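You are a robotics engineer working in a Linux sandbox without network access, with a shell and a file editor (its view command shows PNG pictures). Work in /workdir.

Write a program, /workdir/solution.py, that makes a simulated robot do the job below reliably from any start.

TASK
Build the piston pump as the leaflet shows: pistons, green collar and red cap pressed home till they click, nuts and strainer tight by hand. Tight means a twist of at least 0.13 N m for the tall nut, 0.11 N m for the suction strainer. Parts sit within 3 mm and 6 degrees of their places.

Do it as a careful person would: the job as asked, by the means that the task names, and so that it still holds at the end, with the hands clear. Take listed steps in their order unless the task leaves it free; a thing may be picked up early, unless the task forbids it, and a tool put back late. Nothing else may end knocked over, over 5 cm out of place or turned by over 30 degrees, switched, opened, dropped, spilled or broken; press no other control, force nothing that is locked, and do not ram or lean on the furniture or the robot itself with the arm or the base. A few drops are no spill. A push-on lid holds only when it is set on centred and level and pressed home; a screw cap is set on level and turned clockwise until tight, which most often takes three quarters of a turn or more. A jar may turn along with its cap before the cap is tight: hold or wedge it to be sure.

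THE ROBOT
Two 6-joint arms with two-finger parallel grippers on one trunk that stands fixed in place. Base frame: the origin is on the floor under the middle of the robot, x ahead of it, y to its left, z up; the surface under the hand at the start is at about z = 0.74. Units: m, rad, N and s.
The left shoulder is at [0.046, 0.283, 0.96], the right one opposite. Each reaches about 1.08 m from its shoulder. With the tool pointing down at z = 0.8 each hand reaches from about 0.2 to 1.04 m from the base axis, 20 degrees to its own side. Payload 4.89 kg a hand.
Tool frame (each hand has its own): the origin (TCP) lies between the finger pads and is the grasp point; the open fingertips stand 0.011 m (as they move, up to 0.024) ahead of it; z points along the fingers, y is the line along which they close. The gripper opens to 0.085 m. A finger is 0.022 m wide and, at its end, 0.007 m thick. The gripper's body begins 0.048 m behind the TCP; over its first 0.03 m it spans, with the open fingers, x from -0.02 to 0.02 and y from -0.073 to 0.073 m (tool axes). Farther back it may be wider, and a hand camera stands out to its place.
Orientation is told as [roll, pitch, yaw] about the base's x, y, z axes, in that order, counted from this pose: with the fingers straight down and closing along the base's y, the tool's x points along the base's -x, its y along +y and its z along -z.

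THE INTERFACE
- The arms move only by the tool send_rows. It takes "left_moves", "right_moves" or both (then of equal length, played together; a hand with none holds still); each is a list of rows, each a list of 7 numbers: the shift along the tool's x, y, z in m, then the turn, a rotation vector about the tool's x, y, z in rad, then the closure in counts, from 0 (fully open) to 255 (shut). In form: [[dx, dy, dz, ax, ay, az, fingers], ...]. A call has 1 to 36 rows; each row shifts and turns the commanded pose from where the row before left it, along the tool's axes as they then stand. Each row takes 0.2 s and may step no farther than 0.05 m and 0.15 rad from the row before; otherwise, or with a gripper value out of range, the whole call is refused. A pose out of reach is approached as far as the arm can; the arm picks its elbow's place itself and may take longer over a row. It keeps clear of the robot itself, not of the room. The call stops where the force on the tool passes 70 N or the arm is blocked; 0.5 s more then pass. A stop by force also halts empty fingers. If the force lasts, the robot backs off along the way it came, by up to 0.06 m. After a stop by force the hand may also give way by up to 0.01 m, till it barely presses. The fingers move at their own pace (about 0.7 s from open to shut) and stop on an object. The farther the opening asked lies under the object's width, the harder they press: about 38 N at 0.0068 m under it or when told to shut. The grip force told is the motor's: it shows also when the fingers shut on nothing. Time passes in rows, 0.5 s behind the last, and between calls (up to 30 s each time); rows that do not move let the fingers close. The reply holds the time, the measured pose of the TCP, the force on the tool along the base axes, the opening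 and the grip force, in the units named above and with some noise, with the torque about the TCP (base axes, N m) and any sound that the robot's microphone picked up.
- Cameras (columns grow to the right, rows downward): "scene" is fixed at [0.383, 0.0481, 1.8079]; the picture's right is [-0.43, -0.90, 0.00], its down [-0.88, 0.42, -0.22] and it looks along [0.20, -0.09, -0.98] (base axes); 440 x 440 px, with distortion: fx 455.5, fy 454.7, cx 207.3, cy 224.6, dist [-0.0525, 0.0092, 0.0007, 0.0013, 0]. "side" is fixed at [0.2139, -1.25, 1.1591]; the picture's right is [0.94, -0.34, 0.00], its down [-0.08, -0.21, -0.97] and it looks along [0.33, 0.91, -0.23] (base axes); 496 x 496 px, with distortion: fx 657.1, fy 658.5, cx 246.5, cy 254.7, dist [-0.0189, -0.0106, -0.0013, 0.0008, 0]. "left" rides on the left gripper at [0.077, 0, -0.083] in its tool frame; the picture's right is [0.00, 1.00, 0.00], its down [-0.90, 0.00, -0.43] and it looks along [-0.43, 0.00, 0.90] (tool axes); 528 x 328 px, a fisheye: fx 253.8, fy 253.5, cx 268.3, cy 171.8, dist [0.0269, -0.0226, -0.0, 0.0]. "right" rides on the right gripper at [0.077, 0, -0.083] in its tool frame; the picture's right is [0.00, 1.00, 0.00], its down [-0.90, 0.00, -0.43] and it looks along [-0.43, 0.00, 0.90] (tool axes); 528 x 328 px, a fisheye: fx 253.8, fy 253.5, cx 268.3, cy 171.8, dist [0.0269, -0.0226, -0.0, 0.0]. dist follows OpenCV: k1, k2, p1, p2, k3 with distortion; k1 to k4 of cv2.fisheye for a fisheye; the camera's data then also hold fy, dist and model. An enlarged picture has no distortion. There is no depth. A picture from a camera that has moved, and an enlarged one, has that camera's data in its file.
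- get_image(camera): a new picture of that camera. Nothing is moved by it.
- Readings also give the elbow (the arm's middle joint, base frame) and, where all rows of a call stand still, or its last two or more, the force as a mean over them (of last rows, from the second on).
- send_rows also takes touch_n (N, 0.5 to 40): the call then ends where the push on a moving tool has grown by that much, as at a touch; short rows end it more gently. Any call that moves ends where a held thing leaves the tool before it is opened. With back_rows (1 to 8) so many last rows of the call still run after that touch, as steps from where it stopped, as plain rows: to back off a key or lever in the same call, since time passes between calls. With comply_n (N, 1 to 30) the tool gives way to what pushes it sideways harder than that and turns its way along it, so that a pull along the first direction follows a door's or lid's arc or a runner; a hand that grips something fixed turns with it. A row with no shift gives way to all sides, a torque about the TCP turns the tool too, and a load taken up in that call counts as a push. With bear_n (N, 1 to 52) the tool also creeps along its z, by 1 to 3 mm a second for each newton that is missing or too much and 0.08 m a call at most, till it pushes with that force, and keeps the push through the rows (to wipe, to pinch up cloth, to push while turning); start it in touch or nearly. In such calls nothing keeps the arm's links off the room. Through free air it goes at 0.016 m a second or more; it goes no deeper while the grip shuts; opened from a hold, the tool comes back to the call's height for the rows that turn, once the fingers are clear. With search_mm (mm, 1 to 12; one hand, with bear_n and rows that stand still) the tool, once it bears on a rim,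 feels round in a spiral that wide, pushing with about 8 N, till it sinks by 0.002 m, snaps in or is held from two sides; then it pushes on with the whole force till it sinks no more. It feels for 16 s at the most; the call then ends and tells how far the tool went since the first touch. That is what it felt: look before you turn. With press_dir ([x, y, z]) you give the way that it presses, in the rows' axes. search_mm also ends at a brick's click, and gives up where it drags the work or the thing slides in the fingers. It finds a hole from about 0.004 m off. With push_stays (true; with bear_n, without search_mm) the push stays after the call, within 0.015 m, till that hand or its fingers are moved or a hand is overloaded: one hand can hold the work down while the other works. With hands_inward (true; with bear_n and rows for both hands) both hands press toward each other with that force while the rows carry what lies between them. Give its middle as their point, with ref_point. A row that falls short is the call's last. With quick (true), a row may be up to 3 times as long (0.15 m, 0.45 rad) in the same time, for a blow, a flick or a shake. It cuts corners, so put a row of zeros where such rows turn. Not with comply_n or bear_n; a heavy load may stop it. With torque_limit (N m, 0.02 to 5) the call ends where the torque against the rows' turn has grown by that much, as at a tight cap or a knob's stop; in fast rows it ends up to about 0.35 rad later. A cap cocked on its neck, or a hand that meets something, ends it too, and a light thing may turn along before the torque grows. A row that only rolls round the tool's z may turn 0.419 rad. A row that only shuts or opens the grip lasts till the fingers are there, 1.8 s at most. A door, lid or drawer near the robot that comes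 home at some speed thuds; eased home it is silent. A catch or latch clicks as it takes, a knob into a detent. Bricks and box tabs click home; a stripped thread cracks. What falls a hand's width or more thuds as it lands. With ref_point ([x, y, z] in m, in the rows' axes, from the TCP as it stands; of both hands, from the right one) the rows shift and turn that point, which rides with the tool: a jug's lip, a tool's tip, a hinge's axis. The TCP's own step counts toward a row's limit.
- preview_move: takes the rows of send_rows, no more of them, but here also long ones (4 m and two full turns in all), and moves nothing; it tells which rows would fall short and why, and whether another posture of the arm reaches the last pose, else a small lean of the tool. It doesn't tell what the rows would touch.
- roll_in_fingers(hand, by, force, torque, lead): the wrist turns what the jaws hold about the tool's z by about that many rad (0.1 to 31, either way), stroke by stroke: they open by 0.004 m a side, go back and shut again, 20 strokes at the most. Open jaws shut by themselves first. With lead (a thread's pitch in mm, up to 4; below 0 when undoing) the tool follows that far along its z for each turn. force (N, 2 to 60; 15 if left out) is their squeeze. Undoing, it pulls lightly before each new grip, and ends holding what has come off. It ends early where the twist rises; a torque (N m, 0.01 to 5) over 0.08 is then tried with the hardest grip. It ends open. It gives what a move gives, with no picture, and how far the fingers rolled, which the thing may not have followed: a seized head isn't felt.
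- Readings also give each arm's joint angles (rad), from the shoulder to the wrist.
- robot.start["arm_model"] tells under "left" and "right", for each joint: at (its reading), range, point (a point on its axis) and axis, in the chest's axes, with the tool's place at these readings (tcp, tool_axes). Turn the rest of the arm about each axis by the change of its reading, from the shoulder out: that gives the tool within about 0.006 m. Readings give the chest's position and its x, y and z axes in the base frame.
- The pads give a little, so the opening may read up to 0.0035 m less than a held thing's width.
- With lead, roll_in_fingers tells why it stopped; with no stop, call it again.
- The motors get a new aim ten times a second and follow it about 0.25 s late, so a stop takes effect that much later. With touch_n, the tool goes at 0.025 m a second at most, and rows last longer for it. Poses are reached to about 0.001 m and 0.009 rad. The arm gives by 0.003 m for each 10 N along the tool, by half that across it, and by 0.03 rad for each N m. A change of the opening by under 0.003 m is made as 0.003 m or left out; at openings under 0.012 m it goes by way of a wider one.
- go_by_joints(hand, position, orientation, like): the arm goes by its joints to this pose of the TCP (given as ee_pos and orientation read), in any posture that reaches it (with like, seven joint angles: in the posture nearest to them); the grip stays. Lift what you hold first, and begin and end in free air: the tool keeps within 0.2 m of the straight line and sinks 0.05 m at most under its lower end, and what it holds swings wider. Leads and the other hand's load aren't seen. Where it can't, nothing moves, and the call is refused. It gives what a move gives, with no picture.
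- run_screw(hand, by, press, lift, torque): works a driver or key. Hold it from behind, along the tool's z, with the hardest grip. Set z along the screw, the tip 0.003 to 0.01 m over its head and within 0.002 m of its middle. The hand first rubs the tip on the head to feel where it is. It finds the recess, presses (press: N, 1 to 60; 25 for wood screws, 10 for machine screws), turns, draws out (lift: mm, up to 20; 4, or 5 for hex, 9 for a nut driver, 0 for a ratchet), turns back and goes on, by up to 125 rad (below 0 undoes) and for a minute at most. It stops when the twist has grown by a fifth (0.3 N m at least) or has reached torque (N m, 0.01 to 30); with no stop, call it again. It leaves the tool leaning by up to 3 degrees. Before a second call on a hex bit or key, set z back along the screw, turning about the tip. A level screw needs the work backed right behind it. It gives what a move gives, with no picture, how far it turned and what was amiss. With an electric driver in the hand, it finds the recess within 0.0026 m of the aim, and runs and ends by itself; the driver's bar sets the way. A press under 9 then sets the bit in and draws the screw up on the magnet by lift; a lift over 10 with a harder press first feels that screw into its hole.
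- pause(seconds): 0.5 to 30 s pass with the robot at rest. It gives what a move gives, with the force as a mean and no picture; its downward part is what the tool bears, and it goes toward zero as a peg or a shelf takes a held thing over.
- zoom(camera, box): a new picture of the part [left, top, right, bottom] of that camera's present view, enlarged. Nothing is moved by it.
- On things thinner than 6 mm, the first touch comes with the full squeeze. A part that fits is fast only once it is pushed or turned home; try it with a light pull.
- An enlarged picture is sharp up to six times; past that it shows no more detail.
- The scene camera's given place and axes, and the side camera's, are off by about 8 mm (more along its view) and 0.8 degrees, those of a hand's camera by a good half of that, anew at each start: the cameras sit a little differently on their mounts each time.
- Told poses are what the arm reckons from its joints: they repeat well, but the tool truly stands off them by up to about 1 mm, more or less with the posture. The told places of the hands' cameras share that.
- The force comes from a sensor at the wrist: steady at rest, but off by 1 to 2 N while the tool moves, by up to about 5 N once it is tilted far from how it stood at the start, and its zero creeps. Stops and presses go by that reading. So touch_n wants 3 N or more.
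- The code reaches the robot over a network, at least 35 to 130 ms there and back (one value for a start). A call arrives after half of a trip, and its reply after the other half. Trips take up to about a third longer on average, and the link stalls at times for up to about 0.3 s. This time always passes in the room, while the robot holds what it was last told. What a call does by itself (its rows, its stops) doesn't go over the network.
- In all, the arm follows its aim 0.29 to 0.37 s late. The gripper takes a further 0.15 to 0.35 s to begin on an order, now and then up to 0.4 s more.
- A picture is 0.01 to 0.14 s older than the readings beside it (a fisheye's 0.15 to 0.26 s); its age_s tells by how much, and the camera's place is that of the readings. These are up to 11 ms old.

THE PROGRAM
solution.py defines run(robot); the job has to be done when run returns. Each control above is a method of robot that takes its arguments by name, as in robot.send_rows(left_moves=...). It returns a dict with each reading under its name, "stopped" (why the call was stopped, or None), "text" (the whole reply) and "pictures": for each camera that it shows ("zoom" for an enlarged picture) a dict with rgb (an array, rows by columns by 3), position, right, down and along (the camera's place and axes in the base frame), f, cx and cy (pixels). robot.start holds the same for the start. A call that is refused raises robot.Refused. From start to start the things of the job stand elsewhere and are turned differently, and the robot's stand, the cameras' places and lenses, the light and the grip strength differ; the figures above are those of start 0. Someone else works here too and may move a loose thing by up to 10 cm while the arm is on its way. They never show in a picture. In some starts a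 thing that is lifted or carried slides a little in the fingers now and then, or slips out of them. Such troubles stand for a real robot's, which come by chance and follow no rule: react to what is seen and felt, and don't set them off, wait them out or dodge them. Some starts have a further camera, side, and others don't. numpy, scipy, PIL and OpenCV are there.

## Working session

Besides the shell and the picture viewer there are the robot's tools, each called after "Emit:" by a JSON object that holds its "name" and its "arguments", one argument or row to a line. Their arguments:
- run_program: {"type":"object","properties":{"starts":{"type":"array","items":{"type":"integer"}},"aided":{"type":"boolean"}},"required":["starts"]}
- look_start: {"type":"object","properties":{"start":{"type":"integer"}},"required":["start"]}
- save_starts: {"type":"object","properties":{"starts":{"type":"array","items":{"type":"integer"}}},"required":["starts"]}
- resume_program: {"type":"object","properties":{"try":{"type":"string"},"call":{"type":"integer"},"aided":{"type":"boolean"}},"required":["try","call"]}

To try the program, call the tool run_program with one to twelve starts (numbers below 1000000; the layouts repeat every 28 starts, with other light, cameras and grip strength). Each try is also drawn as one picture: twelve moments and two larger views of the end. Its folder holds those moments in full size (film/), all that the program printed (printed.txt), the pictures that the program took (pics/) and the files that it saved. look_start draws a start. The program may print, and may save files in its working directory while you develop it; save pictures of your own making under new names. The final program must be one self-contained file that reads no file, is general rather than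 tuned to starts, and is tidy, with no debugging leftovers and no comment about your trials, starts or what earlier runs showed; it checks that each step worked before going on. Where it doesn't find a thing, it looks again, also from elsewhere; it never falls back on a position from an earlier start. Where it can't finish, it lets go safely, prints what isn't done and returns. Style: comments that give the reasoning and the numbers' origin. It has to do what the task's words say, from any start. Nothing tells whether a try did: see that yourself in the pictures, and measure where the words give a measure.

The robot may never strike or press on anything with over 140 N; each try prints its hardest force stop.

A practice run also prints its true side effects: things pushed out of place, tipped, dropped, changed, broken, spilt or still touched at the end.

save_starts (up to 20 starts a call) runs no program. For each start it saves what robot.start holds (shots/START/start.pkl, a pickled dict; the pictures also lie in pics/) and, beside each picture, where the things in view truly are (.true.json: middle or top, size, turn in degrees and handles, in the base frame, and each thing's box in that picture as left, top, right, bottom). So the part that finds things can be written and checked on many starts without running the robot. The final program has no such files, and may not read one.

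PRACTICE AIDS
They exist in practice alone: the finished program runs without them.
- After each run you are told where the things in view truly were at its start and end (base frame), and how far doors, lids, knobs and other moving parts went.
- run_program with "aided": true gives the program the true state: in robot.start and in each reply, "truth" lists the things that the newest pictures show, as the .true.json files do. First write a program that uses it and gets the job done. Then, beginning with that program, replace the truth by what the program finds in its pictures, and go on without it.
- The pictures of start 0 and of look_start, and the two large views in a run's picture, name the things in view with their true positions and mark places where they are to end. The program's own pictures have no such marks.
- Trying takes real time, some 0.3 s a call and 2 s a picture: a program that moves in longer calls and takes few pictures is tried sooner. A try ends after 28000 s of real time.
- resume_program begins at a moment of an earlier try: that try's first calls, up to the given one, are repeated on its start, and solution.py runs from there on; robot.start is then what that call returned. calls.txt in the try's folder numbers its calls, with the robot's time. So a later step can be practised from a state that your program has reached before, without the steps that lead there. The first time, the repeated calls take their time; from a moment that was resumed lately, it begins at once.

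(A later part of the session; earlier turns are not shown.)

```bash
cd /workdir && cat src/h_fetch.py src/i_job.py
```

```text
# ------------------------------------------------------------------------------- fetching a part

class Fetcher(Bench):
    def placing(self, hand, step, grip):
        """The hand's pose that puts the part, so held, in its place."""
        place, turn = hand.housing @ step.place, yaw_of(grip.frame)
        if step.torque:                          # with the wrist wound back for a first stroke
            place = pose(origin(place), hand.WOUND - 10 * DEG - hand.twist(pose(origin(place))) - turn)
        elif step.yaw is not None:
            place = pose(origin(place), yaw_of(hand.housing) + step.yaw - turn)
        return place @ grip.frame

    def picks(self, thing, holds):
        """Of these holds, the ways to pick a part up as (strain, hand, grip), the easiest first."""
        obstacles = self.around(thing.middle, without=thing.rack or thing)
        ways = [(self.strain(hand, thing.frame @ grip.frame, grip.width + 2 * self.GAP, obstacles)
                 + (hand is not self.active) + grip.fault, hand, grip) for hand in self.hands for grip in holds]
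        return sorted([way for way in ways if way[0] < np.inf], key=lambda way: way[0])

    def direct(self, thing, step):
        """The easiest (strain, hand, grip) that takes the part straight to its place, or None."""
        ways = [(strain + self.strain(hand, shifted(self.placing(hand, step, grip), UP * step.entry)) + 10 * abs(grip.frame[1, 2]), hand, grip)
                for strain, hand, grip in self.picks(thing, ready_grips(thing))]
        return min([way for way in ways if way[0] < np.inf], key=lambda way: way[0], default=None)

    def relays(self, thing):
        """The ways to pick a part up in order to put it down again: (quarter turns then left, hand, grip), best first."""
        near = [(shape, inverse(where)) for shape, where in self.solids(self.housing, thing.rack or thing)
                if length(origin(where) - thing.middle) < 180]

        def solid(points):
            return sum(shape.contains(apply(into, points)) for shape, into in near) + (points[..., 2] < self.housing[2, 3]) > 0
        ways = [(round(thing.kind.quarter_turns(grip.attitude())), hand, grip) for _, hand, grip in self.picks(thing, any_grips(thing, solid))]
        return sorted(ways, key=lambda way: way[0])

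    def rests_for(self, hand, grip, near, without=None):
        """Poses on the free mat in which the hand can put the part down, the nearest first."""
        room, attitude = cKDTree(self.obstacles(without)[:, :2]).query(self.bare[:, :2])[0], grip.attitude()
        spots = self.bare[room > grip.kind.radius + 30, :2]
        for spot in sorted(spots, key=lambda spot: length(spot - near[:2])):
            rests = [pose((*spot, hand.housing[2, 3]), turn) @ attitude for turn in span(np.pi, 30 * DEG)[1:]]
            rest = min(rests, key=lambda rest: self.strain(hand, rest @ grip.frame))
            if self.strain(hand, rest @ grip.frame) < np.inf:
                if self.strain(hand, rest @ grip.frame, grip.width + 7, self.around(origin(rest), without)) < np.inf:
                    yield rest

    def plan(self, thing, step):
        """The hand and grip to pick a part with, and where to put it down first if it cannot go straight to its
        place: because it lies askew or on something, or is out of reach of the hand that gets to the pump."""
        way = thing.level is not None and self.direct(thing, step)
        if way:
            return *way[1:], None
        relays = self.relays(thing)
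        for left in (0, 1, 2):
            for _, hand, grip in [way for way in relays if way[0] == left][:6]:
                for rest in islice(self.rests_for(hand, grip, thing.middle, thing), 12 if left else None):
                    moved = Thing(thing.kind, rest)
                    if any(way[0] < left for way in self.relays(moved)) if left else self.direct(moved, step):
                        return hand, grip, rest
        return None, None, None

    def grasp(self, hand, thing, grip):
        """Lowers the open fingers round a part and closes them."""
        kind, pick = thing.kind, thing.frame @ grip.frame
        before = pick @ pose(UP * grip.rise())
        hand.open_to(grip.width + 2 * self.GAP)
        self.travel(hand, before)
        hand.settle(before)
        self.loose, self.vain = [other for other in self.loose if other is not thing], []
        if kind is not PISTON and thing.level is not None:        # of these too much may now be hidden
            view = hand.look(thing.middle, max(85, 2.6 * kind.radius))
            look = kind.look(thing.frame)
            scores, count = edge_scores(view, look.shape, thing.frame, grid(1.4, 0.7), 0.7)
            if count and scores.max() < 0.3 * look.clarity:
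                raise Trouble(f"the {kind.name} is no longer where it was")
        if hand.feel(pick, step=3) > 1.5:
            tips = [(0, side * (hand.opening / 2 + 4), -tip_depth(hand.opening)) for side in (-1, 1)]
            self.snags = np.vstack([self.snags, apply(hand.pose, tips)])
            raise Trouble(f"the fingers met something on their way to the {kind.name}")
        # The hand has arrived a little off, which counts except across the pads: they centre the part.
        miss = inverse(pick) @ hand.pose
        hand.load = Grip(kind, grip.width, grip.frame @ shifted(miss, (0, -miss[1, 3], 0)))
        hand.open_to(0)
        if thing.rack:
            self.slots = [slot for slot in self.slots if not np.allclose(thing.rack.frame @ slot, thing.frame)]
            if hand.feel(shifted(hand.aim, -17 * thing.frame[:3, 2]), touch=10, step=3) > 3:
                hand.let_go()
                self.slots = RACK_SLOTS          # to be counted anew
                raise Trouble("the piston did not come out of the rack")
            hand.clear = hand.aim

    def put_down(self, hand, rest):
        kind, goal = hand.load.kind, rest @ hand.load.frame
        self.travel(hand, shifted(goal, UP * 20))
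        hand.feel(shifted(goal, -UP * 10), step=3)
        self.loose.append(Thing(kind, rest))
        hand.let_go()

    def fetch(self, step):
        """Finds a part for this step and picks it up; returns the hand that holds it."""
        kind, seen, searches = step.kind, None, 0
        for _ in range(20):
            while not self.known(kind) and searches < 2:
                self.vain, searches = [], searches + 1
                self.search(kind, origin(self.active.pose))
            if not self.known(kind):
                break
            # A stray is taken first, for it may be in the way.
            thing = max(self.known(kind), key=lambda thing: (thing.level is None, thing.quality > LIKELY, -(self.direct(thing, step) or [99])[0]))
            hand, grip, rest = self.plan(thing, step)
            looker, target = hand or self.nearest_hand(pose(thing.middle)), thing.rack or thing
            if seen != (looker, target) and thing.level is not None:      # a hand goes by its own camera
                seen = looker, target
                if not self.inspect(looker, target, yaw_of(thing.frame @ grip.frame) if grip else 0):
                    self.search(kind, thing.middle)
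            elif hand is None:
                raise Trouble(f"the fingers have no way to get at the {kind.name}")
            else:
                self.use(hand)
                self.grasp(hand, thing, grip)
                if rest is None:
                    return hand
                self.put_down(hand, rest)
                seen = None
        raise Hopeless(f"no {kind.name} was found")

# ------------------------------------------------------------------------------------ the assembly

class Job(Fetcher):
    PITCH = 1.5 / (2 * np.pi)                    # of the threads, in mm a radian
    STROKE = 300 * DEG                           # five flats of a nut, and within the wrist's range
    SEATED = 0.3                                 # N m: more than a part takes while it still turns

    def __init__(self, robot):
        super().__init__(robot)
        # Besides a step that fails and a call that is refused: a fit that breaks down on a poor picture.
        self.mishaps = Trouble, robot.Refused, ValueError, cv2.error
        self.steps = leaflet()
        self.screwed = {}                        # for each step on a thread: hand, grip, flats' yaw, turn so far

    # ---- putting in

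    def measure(self, hand):
        """Looks whether the part still sits in the fingers as it was picked, and corrects the grip if not."""
        grip, kind = hand.load, hand.load.kind
        view = hand.look(apply(hand.pose @ inverse(grip.frame), kind.middle), max(2.6 * kind.radius, 1.4 * kind.height, 50) + 12)
        held = slid(view, kind, inverse(grip.frame))
        if held is not None:
            grip.frame = inverse(held)

    def insert(self, hand, step):
        """Carries the part to its guide and slides it in. Returns how far it stayed short of its place."""
        way = hand.housing[:3, :3] @ step.way
        # The cam bearing has to pass over the shaft's end before it gets to the cam.
        start = -way * (step.entry + 3 + 26 * (step.kind is CAM_BEARING))
        self.travel(hand, shifted(self.placing(hand, step, hand.load), start + UP * (25 if step.kind is PISTON else 5)))
        for _ in range(3):
            if step.kind is not PISTON:          # of which the fingers show too little
                self.measure(hand)
            goal = self.placing(hand, step, hand.load)
            hand.settle(shifted(goal, start))
            proud = hand.feel(shifted(goal, -way * step.drop), touch=7) + step.drop
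            if step.torque and proud < step.entry and self.start_thread(hand, step):
                return proud
            if not step.torque and abs(proud - step.entry) < 2.5:
                hand.grope(way)
                proud = (origin(goal) - origin(hand.pose)) @ way
            if not step.torque and proud < step.entry - 2.5:
                return proud
            hand.move(shifted(goal, start))
        raise Trouble(f"the {step.kind.name} does not go into its place")

    def tamp(self, hand, step, proud, force):
        """Pushes a part home with the fingertips, for friction alone bears less than a click takes. Returns
        how far they then feel it short of its place."""
        place, way = hand.housing @ step.place, hand.housing[:3, :3] @ step.way
        if step.kind is PISTON:                  # with the side of the shut fingers, leaning clear of the studs
            home = place @ pose(pitch=-90 * DEG) @ pose((-9.5, 0, -5), 0, -5 * DEG) @ pose(UP * tip_depth(0))
        else:                                    # the tips touch 1 mm before their measured depth
            home = pose(apply(place, UP * (step.top + tip_depth(step.straddle) + 1)), yaw_of(hand.aim) * (step.kind is not RING))
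        before = shifted(home, -way * (max(proud, 0) + 4))
        hand.move(shifted(before, UP * 18 * (step.kind is PISTON)))
        hand.open_to(step.straddle)
        if step.kind is PISTON and hand.feel(before, step=3) > 3:
            raise Trouble("the fingers found no room behind the piston")
        beyond = 3 + force / 2                   # the arm gives by up to half a millimetre a newton
        proud = hand.feel(shifted(home, way * beyond), touch=force) - beyond
        hand.move(before)
        return proud

    def seat(self, hand, step, proud):
        """It is home if it is felt at its depth, and, where it is to click, has been heard to."""
        for harder in (0, 8):
            proud = self.tamp(hand, step, proud, step.force + harder)
            if -4.5 < proud < 2 and (not step.click or "snap" in hand.sounds or harder):
                return
        raise Trouble(f"the {step.kind.name} is {proud:.0f} mm short of its place")

    # ---- screwing on

    def start_thread(self, hand, step):
        """Gives the part a first stroke about its own axis, lightly pressed on. Returns whether it then
        stands a light pull."""
        axis, first = hand.housing @ step.place, shifted(hand.aim, -UP * 1.2)
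        turns = np.linspace(0, self.STROKE - 12 * DEG, 7)[1:]
        before = hand.twist(hand.pose)
        hand.send([row for turn in turns for row in
                   hand.rows_to(axis @ pose(-UP * self.PITCH * turn, -turn) @ inverse(axis) @ first, 2)], torque_limit=0.15)
        turned = before - hand.twist(hand.pose)
        if hand.feel(shifted(hand.aim, UP * 7), touch=6) < 3:
            return False
        low = hand.pose[2, 3] - axis[2, 3] + self.PITCH * turned
        self.screwed[step] = Thread(hand, hand.load, yaw_of(hand.pose), low, turned)
        hand.load = None
        return True

    def wound_back(self, step):
        """The pose in which the hand takes the part by its flats with the wrist wound far back."""
        thread = self.screwed[step]
        hand = thread.hand
        frame = pose(apply(hand.housing @ step.place, UP * (thread.height - self.PITCH * thread.turned)), thread.yaw)
        return frame @ pose(yaw=(hand.WOUND - hand.twist(frame)) // (60 * DEG) * 60 * DEG)

    def stroke(self, step, angle, pace, **options):
        thread = self.screwed[step]
        turned = thread.hand.turn(min(angle, thread.hand.twist(thread.hand.aim) + thread.hand.WOUND), pace, **options)
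        thread.turned, thread.yaw = thread.turned + turned, yaw_of(thread.hand.pose)
        return turned

    def regrip(self, step, opening):
        """Opens, winds back, and closes to this opening."""
        thread = self.screwed[step]
        hand, goal = thread.hand, self.wound_back(step)
        hand.send(hand.finger_rows(thread.grip.width + 9) + hand.spin_rows(hand.twist(goal) - hand.twist(hand.aim))
                  + hand.rows_to(goal, 5) + [hand.row()] + hand.finger_rows(opening))

    def run_down(self, step):
        """Spins the part down with a light grip, to just short of its seat: the ring rests on three tubes
        between the studs, and would tip under one nut that is down before the others."""
        thread, stalls = self.screwed[step], 0
        while thread.turned < step.run - 1.8 and stalls < 3:
            self.regrip(step, thread.grip.width - 3)
            stalls += self.stroke(step, min(self.STROKE, step.run - 1.5 - thread.turned), 0.41, torque_limit=0.15) < 0.7
        if thread.turned < step.run - 7:
            thread.hand.unscrew()
            thread.hand.load = self.screwed.pop(step).grip
            raise Trouble(f"the {step.kind.name} binds on its thread")
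        self.leave(step)

    def leave(self, step):
        thread = self.screwed[step]
        thread.hand.load = thread.grip
        thread.hand.let_go()

    def tighten(self, step):
        """Turns the part with the hardest grip till it stops at its seat. Returns how far it went.
        Over the last 30 degrees the twist builds up to about 0.2 N m; at the seat it jumps."""
        thread = self.screwed[step]
        hand, before = thread.hand, thread.turned
        self.use(hand)
        hand.open_to(thread.grip.width + 9)
        self.travel(hand, shifted(self.wound_back(step), UP * thread.grip.rise()))
        if hand.feel(self.wound_back(step), step=3) > 1.5:
            raise Trouble(f"the fingers met something on their way to the {step.kind.name}")
        slack = hand.torque
        hand.open_to(0)
        for _ in range(12):
            for _ in range(20):                  # in small steps, since the reading is steady only at rest
                self.stroke(step, 2 * DEG, 1)
                # A nut that stands still may pry a weak grip open first. The sensor is good to 0.04 N m.
                pried = hand.opening > thread.grip.width + 1.2
                if hand.torque - slack > (step.torque + 0.08 if pried else self.SEATED):
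                    self.leave(step)
                    return thread.turned - before
                if hand.torque - slack < 0.1 and thread.turned - before > 0.1:
                    break
            if hand.twist(hand.aim) < 0.5 - hand.WOUND:
                self.regrip(step, 0)
            self.stroke(step, 2, 0.03, torque_limit=0.1)
        self.leave(step)
        raise Trouble(f"the {step.kind.name} does not get tight")

    def tighten_all(self, steps):
        """In rounds, since the ring rocks: till none of them turns any more."""
        for _ in range(5):
            if max([self.tighten(step) for step in steps]) < 0.2 or len(steps) == 1:
                return
        raise Trouble(f"the {steps[0].kind.name}s do not stay tight")

    # ---- the steps, and what to do when one goes wrong

    def fit(self, step):
        if step not in self.screwed:
            hand = self.fetch(step)
            hand.sounds = ""
            proud = self.insert(hand, step)
            if not step.torque:
                hand.let_go()
                return self.seat(hand, step, proud)
            self.run_down(step)
        alike = [other for other in self.screwed if other.kind is step.kind]
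        if len(alike) == step.kind.count:
            self.tighten_all(alike[::-1])

    def clear_hand(self):
        """Backs the hand in use out of where it is, and puts down what it may still hold."""
        hand = self.active
        grip, hand.load = hand.load, None
        if grip:
            hand.send([hand.row()] * 3)          # empty fingers now shut
            hand.load = Grip(grip.kind, hand.opening, grip.frame) if hand.opening > 3 else None
        if hand.clear is not None and length(origin(hand.clear) - origin(hand.pose)) < 70:
            hand.move(hand.clear)
        if hand.load:
            for rest in self.rests_for(hand, hand.load, origin(hand.pose)):
                return self.put_down(hand, rest)

    def on_its_guide(self, hand, step):
        """How far a part that has been left in its place is seen short of it; None if it is not there."""
        self.oversee(hand)
        kind, place, way = step.kind, hand.housing @ step.place, hand.housing[:3, :3] @ step.way
        view = hand.look(apply(place, kind.middle), max(70, 2.7 * kind.radius))
        others = self.solids(hand.housing)
        turns = np.arange(0, kind.period, 6 * DEG) if step.yaw is not None and kind.period else [0]
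        shifts = np.vstack([grid(1, 0.5) - way * proud for proud in np.arange(-2, step.entry + 1)])
        results = scan(view, kind.shape, [place @ pose(yaw=turn) for turn in turns], shifts, 0.6, others)
        found = weightiest(fits_of(view, kind, results[:2], [0.3, 0.3, 2, 0.02, 0.02, 0.05], others))
        return (origin(place) - origin(found.frame)) @ way if found and found.quality > LIKELY else None

    def recover(self, step):
        """Takes stock after a mishap. Returns whether the step could be finished as things were left."""
        hand, where = self.active, origin(self.active.pose)
        self.clear_hand()
        if step in self.screwed or step.kind not in self.missing():
            return False
        if length((where - origin(self.housing))[:2]) < 90 and not step.torque:
            proud = self.on_its_guide(hand, step)
            if proud is not None:
                self.travel(hand, pose(apply(hand.housing @ step.place, UP * step.top) + UP * (proud + 40), yaw_of(hand.housing @ step.place)))
                self.seat(hand, step, proud)
                return True
        self.search(step.kind, where)
        return False

    def persist(self, action, mend):
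        for attempt in range(7):
            try:
                return attempt and mend() or action()
            except self.mishaps as trouble:
                print(f"Attempt {attempt + 1}: {trouble}.")
                last = trouble
        raise Hopeless(str(last))

    def review(self):
        """Notes where the pump now stands and what it looks like."""
        self.oversee(self.active)
        self.album[0, 0] = self.overlook((0, 0), self.active)

    def steps_left(self):
        return [step for step in self.steps if step not in self.fitted]

    def build(self):
        self.persist(self.calibrate, self.clear_hand)
        self.persist(self.take_stock, self.clear_hand)
        for step in self.steps_left():
            self.persist(lambda: self.fit(step), lambda: self.recover(step))
            self.fitted.append(step)
            self.persist(self.review, self.clear_hand)

    def finish(self):
        self.clear_hand()
        for hand in sorted(self.hands, key=lambda hand: hand is not self.active):
            self.rest(hand)


class Thread:
    """A part on its thread: the hand and grip that turn it, the yaw of its flats, how high over its place
    the hand held it when it caught, and how far it has been turned since."""

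    def __init__(self, hand, grip, yaw, height, turned):
        self.hand, self.grip, self.yaw, self.height, self.turned = hand, grip, yaw, height, turned


def run(robot):
    job = Job(robot)
    for part in (job.build, job.finish):
        try:
            part()
        except (Hopeless, *job.mishaps) as trouble:
            print(f"Given up: {trouble}.")
    left = [step.kind.name for step in job.steps_left()]
    print("Not done: " + ", ".join(left) + "." if left else "The pump is built.")
```

```bash
cd /workdir && cat src/b_parts.py; cat t38.py; cat t39.py; cat t37.py; cat ed.py
```

```text
# --------------------------------------------------------------- the fixtures, and the pump's plan
# The housing's axes: origin on the bench under its middle, x towards the element of the leaflet's step 4.

DECK = 34.                                       # the housing's top, over the bench
SEAT = 27.                                       # the floor of the main bearing's seat
STUD_CIRCLE, STUD_TOP = 55., 99.
STUD_ANGLES = np.array([60, -60, 192]) * DEG     # uneven, so that the ring fits one way only
ELEMENT_ANGLES = np.array([0, 120, -120]) * DEG
DOWEL_CIRCLE, DOWEL_SPACING = 59.5, 17.


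def housing_shape():
    shape = Shape(spacing=4.)
    shape.polygon(rectangle(-91, 91, -91, 91), 7.3, rounding=12).prism(rectangle(-91, 91, -91, 91), 0, 7.3)
    shape.prism(rectangle(-72, 72, -72, 72), 7, 15.2)
    for x, y in rectangle(-62, 62, -62, 62):
        shape.circle(4.1, 15.2, (x, y))
    shape.circle(70, DECK).drum([(71, 15), (71, DECK - 1), (70, DECK)], bore=21.2, outline=False)
    shape.circle(22.15, DECK).circle(11.15, SEAT - 0.7)
    for angle in STUD_ANGLES:
        at = polar(STUD_CIRCLE, angle)[:2]
        shape.drum([(4.87, DECK + 8), (4.87, STUD_TOP - 18), (5, STUD_TOP)], at).circle(4.2, STUD_TOP, at)
    for angle in ELEMENT_ANGLES:
        for side in (-1, 1):
            at = apply(pose(yaw=angle), [DOWEL_CIRCLE, side * DOWEL_SPACING / 2, 0])[:2]
            shape.drum([(2.96, DECK + 2), (2.96, DECK + 15)], at).circle(2, DECK + 16, at)
    return shape


HOUSING = housing_shape()

# The leaflet is an A3 card that leans back by 30 degrees. Its axes: origin in the middle of its foot, x to the rear.
CARD_HALF, CARD_TOP, CARD_LEAN = 210., 257., np.tan(30 * DEG)
CARD = (Shape(8.).line((0, -CARD_HALF, 0), (0, CARD_HALF, 0))
        .line((0, -CARD_HALF, 0), (120 * CARD_LEAN, -CARD_HALF, 120)).line((0, CARD_HALF, 0), (120 * CARD_LEAN, CARD_HALF, 120)))


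# ------------------------------------------------------------------------------ the loose parts
# A part's axes: origin in the middle of its foot, z up as it sits in the pump.

def loop(radius, z, count=12):
    return np.array([polar(radius, k * 2 * np.pi / count, z) for k in range(count)])


def crest(*stretches):
    """Points along the upper side of a part that lies with its x down; each stretch is (radius, from z, to z)."""
    return np.array([polar(radius, np.pi + angle, z) for radius, z0, z1 in stretches
                     for angle in span(0.3, 0.3) for z in np.linspace(z0, z1, 6)])


def lying(height, dip=0., roll=0., period=2 * np.pi):
    """The rest of a part on its side, x down: its foot's middle so high, its top lower by so many degrees."""
    return pose((0, 0, height), pitch=(90 + dip) * DEG) @ pose(yaw=roll * DEG), period


def upside_down(height, period=0.):
    return pose((0, 0, height), pitch=np.pi), period


class Look:
    """What a part shows from above: edges, and patches, the (points, colours) that tell it from things of a
    like outline. Where flanks mirror the mat, only the share clarity of the usual edges shows."""

    def __init__(self, shape, patches, clarity=1.):
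        self.shape, self.patches, self.clarity = shape, patches, clarity


class Kind:
    """A sort of part. period is the turn after which it looks the same (0 if it is round), reversible whether
    its ends are alike; paint lists its patches when it stands, side is its Look when it does not. rests lists
    the (pose, period) in which it may have been laid out, falls those it takes only by mishap; from the first
    rest it is ready to be fitted."""

    def __init__(self, name, count, radius, height, shape, paint, period=0., reversible=False, side=None, rests=(), falls=(), clarity=1.):
        self.name, self.count, self.radius, self.height = name, count, radius, height
        self.shape, self.period, self.reversible = shape, period, reversible
        self.top = Look(shape, paint, clarity)
        self.side = side or self.top
        self.rests, self.falls = [(np.eye(4), period)] * bool(paint) + list(rests), list(falls)
        self.middle = np.array([0, 0, height / 2])
        self.colours = " ".join(colours for _, colours in self.top.patches[:1] + self.side.patches[:1])

    def look(self, frame):
        return self.side if tilt_of(frame) > 60 * DEG else self.top

    def quarter_turns(self, frame):
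        """How many it takes from this attitude to the first rest."""
        tilt = min(tilt_of(frame), np.pi - tilt_of(frame)) if self.reversible else tilt_of(frame)
        return abs(tilt - tilt_of(self.rests[0][0])) / (90 * DEG)


def element_shape():
    """x points away from the pump's middle: the port is near the inner face, which has the bore."""
    shape = Shape().prism(rectangle(-15.9, 15.9, -15, 15), 0, 25.2).prism(rectangle(-15.1, 15.1, -14.2, 14.2), 0, 26)
    shape.polygon(rectangle(-15.9, 15.9, -15, 15), 25.2, rounding=2.5)
    shape.polygon(rectangle(-15.1, 15.1, -14.2, 14.2), 26, rounding=2.5)
    shape.spacing = 1.
    shape.circle(6.2, 26, PORT).circle(5.2, 0, frame=pose(BORE, pitch=90 * DEG))
    for side in (-1, 1):
        shape.circle(3.6, 26, (DOWELS_AT, side * DOWEL_SPACING / 2)).circle(3.25, 25.6, (DOWELS_AT, side * DOWEL_SPACING / 2))
    return shape


def element_side():
    shape = element_shape()
    for side in (-1, 1):
        shape.circle(4.25, 0, (DOWELS_AT, side * DOWEL_SPACING / 2)).circle(3.25, 1, (DOWELS_AT, side * DOWEL_SPACING / 2))
    shape.spacing = 2.
    shape.polygon(rectangle(-15.9, 15.9, -15, 15), 0.8, rounding=2.5).polygon(rectangle(-15.1, 15.1, -14.2, 14.2), 0, rounding=2.5)
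    for x, y in rectangle(-15.65, 15.65, -14.75, 14.75):
        shape.line((x, y, 1), (x, y, 25))
    return Look(shape, [(loop(8, 13), "grey dark")], 0.9)


def camshaft_shape():
    """x points to the cam's high side."""
    cam = (THROW, 0)
    shape = Shape(1.5).drum([(10, 0), (10, 22)], outline=False).drum([(15.5, 22), (15.5, 24)], cam).circle(15.5, 24, cam)
    shape.drum([(12.3, 24), (12.3, 36.9), (11.1, 38.1)], cam).circle(11.1, 38.1, cam).circle(12.3, 36.9, cam)
    return shape.drum([(7, 38), (7, 62.8), (5.8, 64)]).circle(5.8, 64).circle(7, 62.8)


def camshaft_side():
    shape = camshaft_shape().drum([(10, 1), (10, 22)]).circle(10, 1.2).circle(15.5, 22, (THROW, 0)).circle(7, 41.5).circle(7, 42.6)
    return Look(shape, [(loop(4, z), "grey dark") for z in (11, 31, 53)], 0.7)


def camshaft_fall(roll):
    """It rests on the shaft's end and on the flange, whose rim lies off the axis as the cam does."""
    rim = 15.5 + THROW * np.cos(roll * DEG)
    dip = np.arctan((rim - 7) / 39)
    return lying(rim * np.cos(dip) + 24 * np.sin(dip), dip / DEG, roll)


def ring_shape():
    """x points to the brass nipple."""
    shape = Shape(4.).drum([(66, 0), (66, 12)], bore=27, outline=False).circle(65.6, 12).circle(27.2, 12)
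    shape.spacing = 1.2                          # the small features alone tell how it is turned
    for angle in STUD_ANGLES:
        shape.circle(5.6, 12, polar(STUD_CIRCLE, angle))
    shape.drum([(5.9, 12), (5.9, 20), (4.7, NIPPLE[2])], NIPPLE[:2]).circle(4.7, NIPPLE[2], NIPPLE).circle(11, 12, NIPPLE)
    shape.drum([(10.5, 12), (10.5, 16.6), (6, 16.7), (6, 28), (4.8, OUTLET[2])], OUTLET[:2], outline=False)
    return shape.circle(4.8, OUTLET[2], OUTLET)


def nut_shape():
    shape = Shape(1.).prism(hexagon(16.9), 0, 10.7).drum([(8.5, 0), (8.5, 10.7), (7.65, 12)], bore=5.5, outline=False)
    return shape.polygon(hexagon(15.3), 12, 1).polygon(hexagon(16.9), 10.7, 1).circle(5.8, 12).circle(5.35, 11)


def nut_side():
    shape = nut_shape().polygon(hexagon(16.9), 1.3, 1)
    for x, y in hexagon(16.9):
        shape.line((x, y, 2), (x, y, 10))
    return Look(shape, [(apply(pose(yaw=-30 * DEG), crest((8.45, 2.5, 9.5))), "grey dark")], 0.7)


def piston_shape():
    """z runs from the head's face to the tip of the stem, of whose 8 mm only the middle 6.8 shine."""
    shape = Shape(0.8).drum([(7, 0), (7, 2.7), (6.3, 2.8), (6.3, 12), (3.4, 12.1), (3.4, 26)], outline=False).circle(7, 0)
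    return shape.arcs((7, 2.7), (6.5, 4), (6.5, 6.5), (6.5, 9), (6.5, 11.3), (4, 25.3)).flanks((3.4, 14, 24.5), (6.4, 1, 11))


def tube_shape():
    shape = Shape(1.).drum([(4, 0), (5, 1), (5, 8), (7.5, 8.01), (7.5, 22), (5, 22.01), (5, 29), (4, 30)])
    for radius, z in ((4, 0), (5, 3.2), (5, 4.8), (7.5, 8)):      # end, O-ring and shoulder; both ends are alike
        shape.circle(radius, z).circle(radius, 30 - z)
    return shape


def cap_shape():
    shape = Shape(0.8).circle(6.2, 0)            # the hole alone tells that it is upside down
    shape.spacing = 1.5
    return shape.drum([(10, 0), (10, 14), (9, 15)]).circle(10, 14).circle(10, 0)


def strainer_shape():
    """A fluted foot with the hole, the mesh, and the lid."""
    shape = Shape(0.8).circle(6.5, 0)
    shape.spacing = 2.
    shape.drum([(16.7, 0), (16.7, 12), (16.3, 12.1), (16.3, 33.8), (17, 33.9), (17, 36.8), (16.2, 37.5)])
    return shape.circle(17, 36.8).circle(17, 33.9).circle(16.3, 12).circle(16.7, 0)


def tray_shape():
    """Its three pegs stand along the side at -x."""
    shape = Shape(3.).polygon(rectangle(-75, 75, -73, 73), TRAY_TOP, rounding=3).prism(rectangle(-75, 75, -73, 73), 0, TRAY_TOP)
    for y in (-48, 0, 48):
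        shape.circle(7.5, PEG_SHOULDER, (-52, y)).circle(4.2, PEG_TOP, (-52, y)).circle(5.2, TRAY_TOP, (48, y))
    return shape.circle(10.3, TRAY_TOP, (-4, 42))


def bearing_shape(radius, height, edges):
    shape = Shape().drum([(radius, 0), (radius, height - 0.7), (edges[0], height)], bore=edges[-1], outline=False)
    for edge in edges:
        shape.circle(edge, height)
    return shape


PORT, BORE, DOWELS_AT = np.array([-6.9, 0, 26]), np.array([-15.9, 0, 14]), 8.6      # on an element
THROW = 2.                                       # the cam's middle lies this far off the shaft's
NIPPLE, OUTLET = np.array([47, 0, 21.1]), np.array([-27.8, 38.1, 29.1])      # their tops, on the ring
TRAY_TOP, PEG_SHOULDER, PEG_TOP, RACK_TOP = 16., 24., 30., 27.7
RACK_SLOTS = [pose((-20.2, y, 16.8), pitch=87 * DEG) for y in (-46, 0, 46)]  # the pistons droop by 3 degrees

MAIN_BEARING = Kind("main bearing", 1, 21, 12, bearing_shape(21, 12, (20.2, 17.9, 12.3, 10)),
                    [(loop(15, 12), "dark"), (loop(19.1, 12), "grey")], reversible=True)
CAM_BEARING = Kind("cam bearing", 1, 19, 14, bearing_shape(19, 14, (18.5, 17.1, 13.8, 12.5)), [(loop(15.4, 14), "orange")], reversible=True)
ELEMENT = Kind("pump element", 3, 21, 26, element_shape(), [(loop(11.5, 26)[[0, 3, 4, 8, 9]], "grey")], 2 * np.pi, side=element_side(),
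               falls=[upside_down(26, 2 * np.pi), *[lying(15 if roll % 180 else 15.9, roll=roll) for roll in range(0, 360, 90)]])
CAMSHAFT = Kind("camshaft", 1, 17.5, 64, camshaft_shape(), [(loop(3, 64), "grey")], 2 * np.pi, side=camshaft_side(),
                falls=[camshaft_fall(roll) for roll in range(0, 360, 45)])
COLLAR = Kind("green collar", 1, 17, 8,
              Shape(1.1).drum([(16.5, 0), (16.5, 8)], bore=7, outline=False)
              .circle(16.5, 8, flutes=20, depth=0.03).circle(7.3, 7.2, flutes=20, depth=0.03), [(loop(12, 8), "green")], 18 * DEG, True)
TUBE = Kind("transfer tube", 3, 7.5, 30, tube_shape(), [(loop(2, 30, 6), "brass")], reversible=True, rests=[lying(7.5, period=np.pi)],
            side=Look(tube_shape(), [(crest(stretch), "brass") for stretch in ((7.5, 9, 21), (5, 1, 7), (5, 23, 29))], 0.65))
RING = Kind("collector ring", 1, 66, 29, ring_shape(), [(loop(32, 12), "grey")], 2 * np.pi)
NUT = Kind("tall nut", 3, 10, 12, nut_shape(), [(loop(6.8, 12), "grey")], 60 * DEG, True, nut_side(), falls=[lying(8.45, roll=30)],
           rests=[(pose((0, 0, PEG_SHOULDER - TRAY_TOP)), 60 * DEG)]
           + [(pose((0, 0, 5), pitch=35 * DEG) @ pose(yaw=turn), 2 * np.pi) for turn in (0, 30 * DEG)])
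CAP = Kind("red cap", 1, 10, 15, cap_shape(), [(loop(5, 15), "red")], falls=[lying(10), upside_down(15)],
           side=Look(cap_shape().circle(10, 12.5).circle(9, 15.7), [(loop(4, 7.5), "red")], 0.8))
STRAINER = Kind("suction strainer", 1, 17, 37.5, strainer_shape(), [(loop(10, 37.5), "dark")], falls=[lying(16.7), upside_down(37.5)],
                side=Look(strainer_shape(), [(loop(10, 19), "dark grey"), (loop(5, 5), "dark")], 0.8), clarity=0.88)
PISTON = Kind("sprung piston", 3, 7, 26, piston_shape(), [], rests=[lying(7, 1)],
              side=Look(piston_shape(), [(crest((6.3, 4, 11)), "brass"), (crest((4, 16, 24)), "grey dark")], 0.65))
BAR = rectangle(-8, 8, -68.2, 68.2)              # the rack's x runs into its holes
RACK = Kind("piston rack", 1, 70, RACK_TOP, Shape(3.).prism(BAR, 0, RACK_TOP).polygon(BAR, RACK_TOP),
            [(np.array([(0, y, RACK_TOP) for y in span(60, 10)]), "blue")], np.pi)
TRAY = Kind("nuts' tray", 1, 75, TRAY_TOP, tray_shape(), [(loop(35, TRAY_TOP), "blue")], 2 * np.pi)
KINDS = [TRAY, RACK, MAIN_BEARING, ELEMENT, PISTON, CAMSHAFT, CAM_BEARING, COLLAR, TUBE, RING, NUT, CAP, STRAINER]
from dev import *
import re,sys,collections
from multiprocessing import Pool
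runs=['034_start81','034_start34','032_start65','032_start53','031_start47','031_start52','030_start40','030_start46','029_start56','029_start58']
steps=leaflet()
def guide(v,step,others):
    H=v.housing; kind,place,way=step.kind,H@step.place,H[:3,:3]@step.way
    turns=np.arange(0,kind.period,6*DEG) if step.yaw is not None and kind.period else [0]
    shifts=np.vstack([grid(1,0.5)-way*p for p in np.arange(-2,step.entry+1)])
    res=scan(v,kind.shape,[place@pose(yaw=t) for t in turns],shifts,0.6,others)
    f=weightiest(fits_of(v,kind,res[:2],[0.3,0.3,2,0.02,0.02,0.05],others))
    return (f.quality if f else 0),res[0][0],(origin(place)-origin(f.frame))@way if f else np.nan
def one(run):
    L=open(f'runs/{run}/log.txt').read().split('\n'); out=[]; seen=set()
    for i,l in enumerate(L):
        if 'housing moved' in l and 'checkpoint' in ' '.join(L[max(i-8,0):i]):
            v=load(run,int(L[i-1].split()[0])); k=v.d['fitted']
            if k in seen: continue
            seen.add(k); H=v.housing
            for s,there in ((k-1,1),(k,0)):
                if s<19 and not steps[s].torque:
                    out.append((s,there,*guide(v,steps[s],[(HOUSING,H)]+[(t.kind.shape,H@t.place) for t in steps[:s]])))
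    return out
with Pool(2) as p: R=np.array(sum(p.map(one,runs),[]))
for s in range(19):
    a,b=R[(R[:,0]==s)&(R[:,1]==1)],R[(R[:,0]==s)&(R[:,1]==0)]
    if len(a): print(s,steps[s].kind.name,'there q',np.round(np.sort(a[:,2])[[0,1,-1]],2),'scan',np.round(a[:,3].min(),2),'proud',np.round([np.nanmin(a[:,4]),np.nanmax(a[:,4])],1),'| absent q',np.round(np.sort(b[:,2])[-2:],2) if len(b) else '','scan',np.round(b[:,3].max(),2) if len(b) else '')
from dev import *
import re,sys,collections
from multiprocessing import Pool
runs=['034_start81','034_start34','032_start65','032_start53','031_start47','031_start52','030_start40','030_start46','029_start56','029_start58','028_start30','028_start37']
def one(run):
    j,_=job_at(run,0); out=[]
    for spot,(hand,v) in j.album.items():
        v=load(run,v.n); H=v.housing
        mask=np.uint8(v.tint('blue mat')==0); B=list(blobs(v,mask,H[2,3]))
        for t in j.loose:
            if t.kind in (RACK,TRAY) or not v.holds(t.outline,8).all(): continue
            if v.fingers[0][0].contains(apply(inverse(v.hand_pose),t.outline[:,None]+(v.eye-t.outline)[:,None]*np.linspace(.1,.95,60)[:,None])).any(): continue
            f=shifted(t.frame,[0,0,H[2,3]+t.level-(t.frame[2,3] if tilt_of(t.frame)<.1 and t.kind is not NUT else H[2,3]+t.level)])
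            look=t.kind.look(f); res=scan(v,look.shape,[f],grid(5,.7),1); f=res[0][1]
            if res[0][0]<.3: continue
            f=refine(v,look.shape,f,[2,2,.3,0,0,.2],t.kind.middle)[1]
            hull=covered(v,[apply(f,look.shape.points)])>0
            amount=(v.tint(t.kind.colours)*mask)[hull].sum()*v.pixel_size(v.on_level(v.project(t.middle),H[2,3]))**2/t.kind.radius**2
            q=locate(v,t.kind,apply(f,t.kind.middle),t.level,7,False)
            out.append((t.kind.name+('-lying' if tilt_of(f)>1 else ''),amount,float(v.painted(f,look.patches)[0]),q.quality if q else 0,run,v.n))
    return out
with Pool(2) as p: R=sum(p.map(one,runs),[])
for k in sorted(set(r[0] for r in R)):
    a=np.array([r[1:4] for r in R if r[0]==k]); print(k,len(a),'amount',np.sort(a[:,0])[:4],'paint',np.sort(a[:,1])[:4],'q',np.sort(a[:,2])[:6],[r[4:] for r in R if r[0]==k and r[3]<.58][:4])
from dev import *
run='034_start81'
j,steps=job_at(run,8)
for n in (309,312):
    v=load(run,n); H=v.housing
    others=[t.outline for t in j.loose if t.kind not in (CAM_BEARING,TRAY) and t.quality>LIKELY]
    print(n,[(t.kind.name,round(t.quality,2),np.round(t.middle-origin(H))) for t in things_in(v,[CAM_BEARING],[apply(H,j.pump()),*others],True)])
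    mask=np.uint8(v.tint('blue mat')==0)
    for blob,c,size,area in blobs(v,mask,H[2,3]):
        if size<40: print('  blob',c,round(size,1),round(area),'amount',round(area*v.tint(CAM_BEARING.colours)[blob].mean()),'need',.4*19**2,dict(zip(*np.unique(v.fields['names'][blob],return_counts=True))))
    t=locate(v,CAM_BEARING,origin(H)+(-14.7,390.7,7),0,10); print(t and t.quality)
j,steps=job_at(run,9); step=steps[9]
for n in (415,473,484,563):
    v=load(run,n); H=v.housing
    kind,place,way=step.kind,H@step.place,H[:3,:3]@step.way; others=j.solids(H)
    turns=np.arange(0,kind.period,6*DEG)
    shifts=np.vstack([grid(1,0.5)-way*p for p in np.arange(-2,step.entry+1)])
    res=scan(v,kind.shape,[place@pose(yaw=t) for t in turns],shifts,0.6,others)
    print(n,[(round(s,2),np.round(six(inverse(place)@f),1)[:4]) for s,f in res])
    for w,t in fits_of(v,kind,res[:2],[0.3,0.3,2,0.02,0.02,0.05],others): print('   ',round(w,1),round(t.quality,2),np.round(six(inverse(place)@t.frame),1))
    cv2.imwrite(f'v/g{n}.png',over(v,kind.shape,res[0][1],others,scale=1))
def _p(f): return f if f.startswith('/') else '/workdir/src/'+f+('' if f.endswith('.py') else '.py')
def sub(f,a,b,n=1):
    f=_p(f); s=open(f).read(); assert s.count(a)==n,(f,a,s.count(a)); open(f,'w').write(s.replace(a,b))
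def between(f,a,b,new):
    f=_p(f); s=open(f).read(); i=s.index(a); j=s.index(b,i+1); open(f,'w').write(s[:i]+new+s[j:])
```

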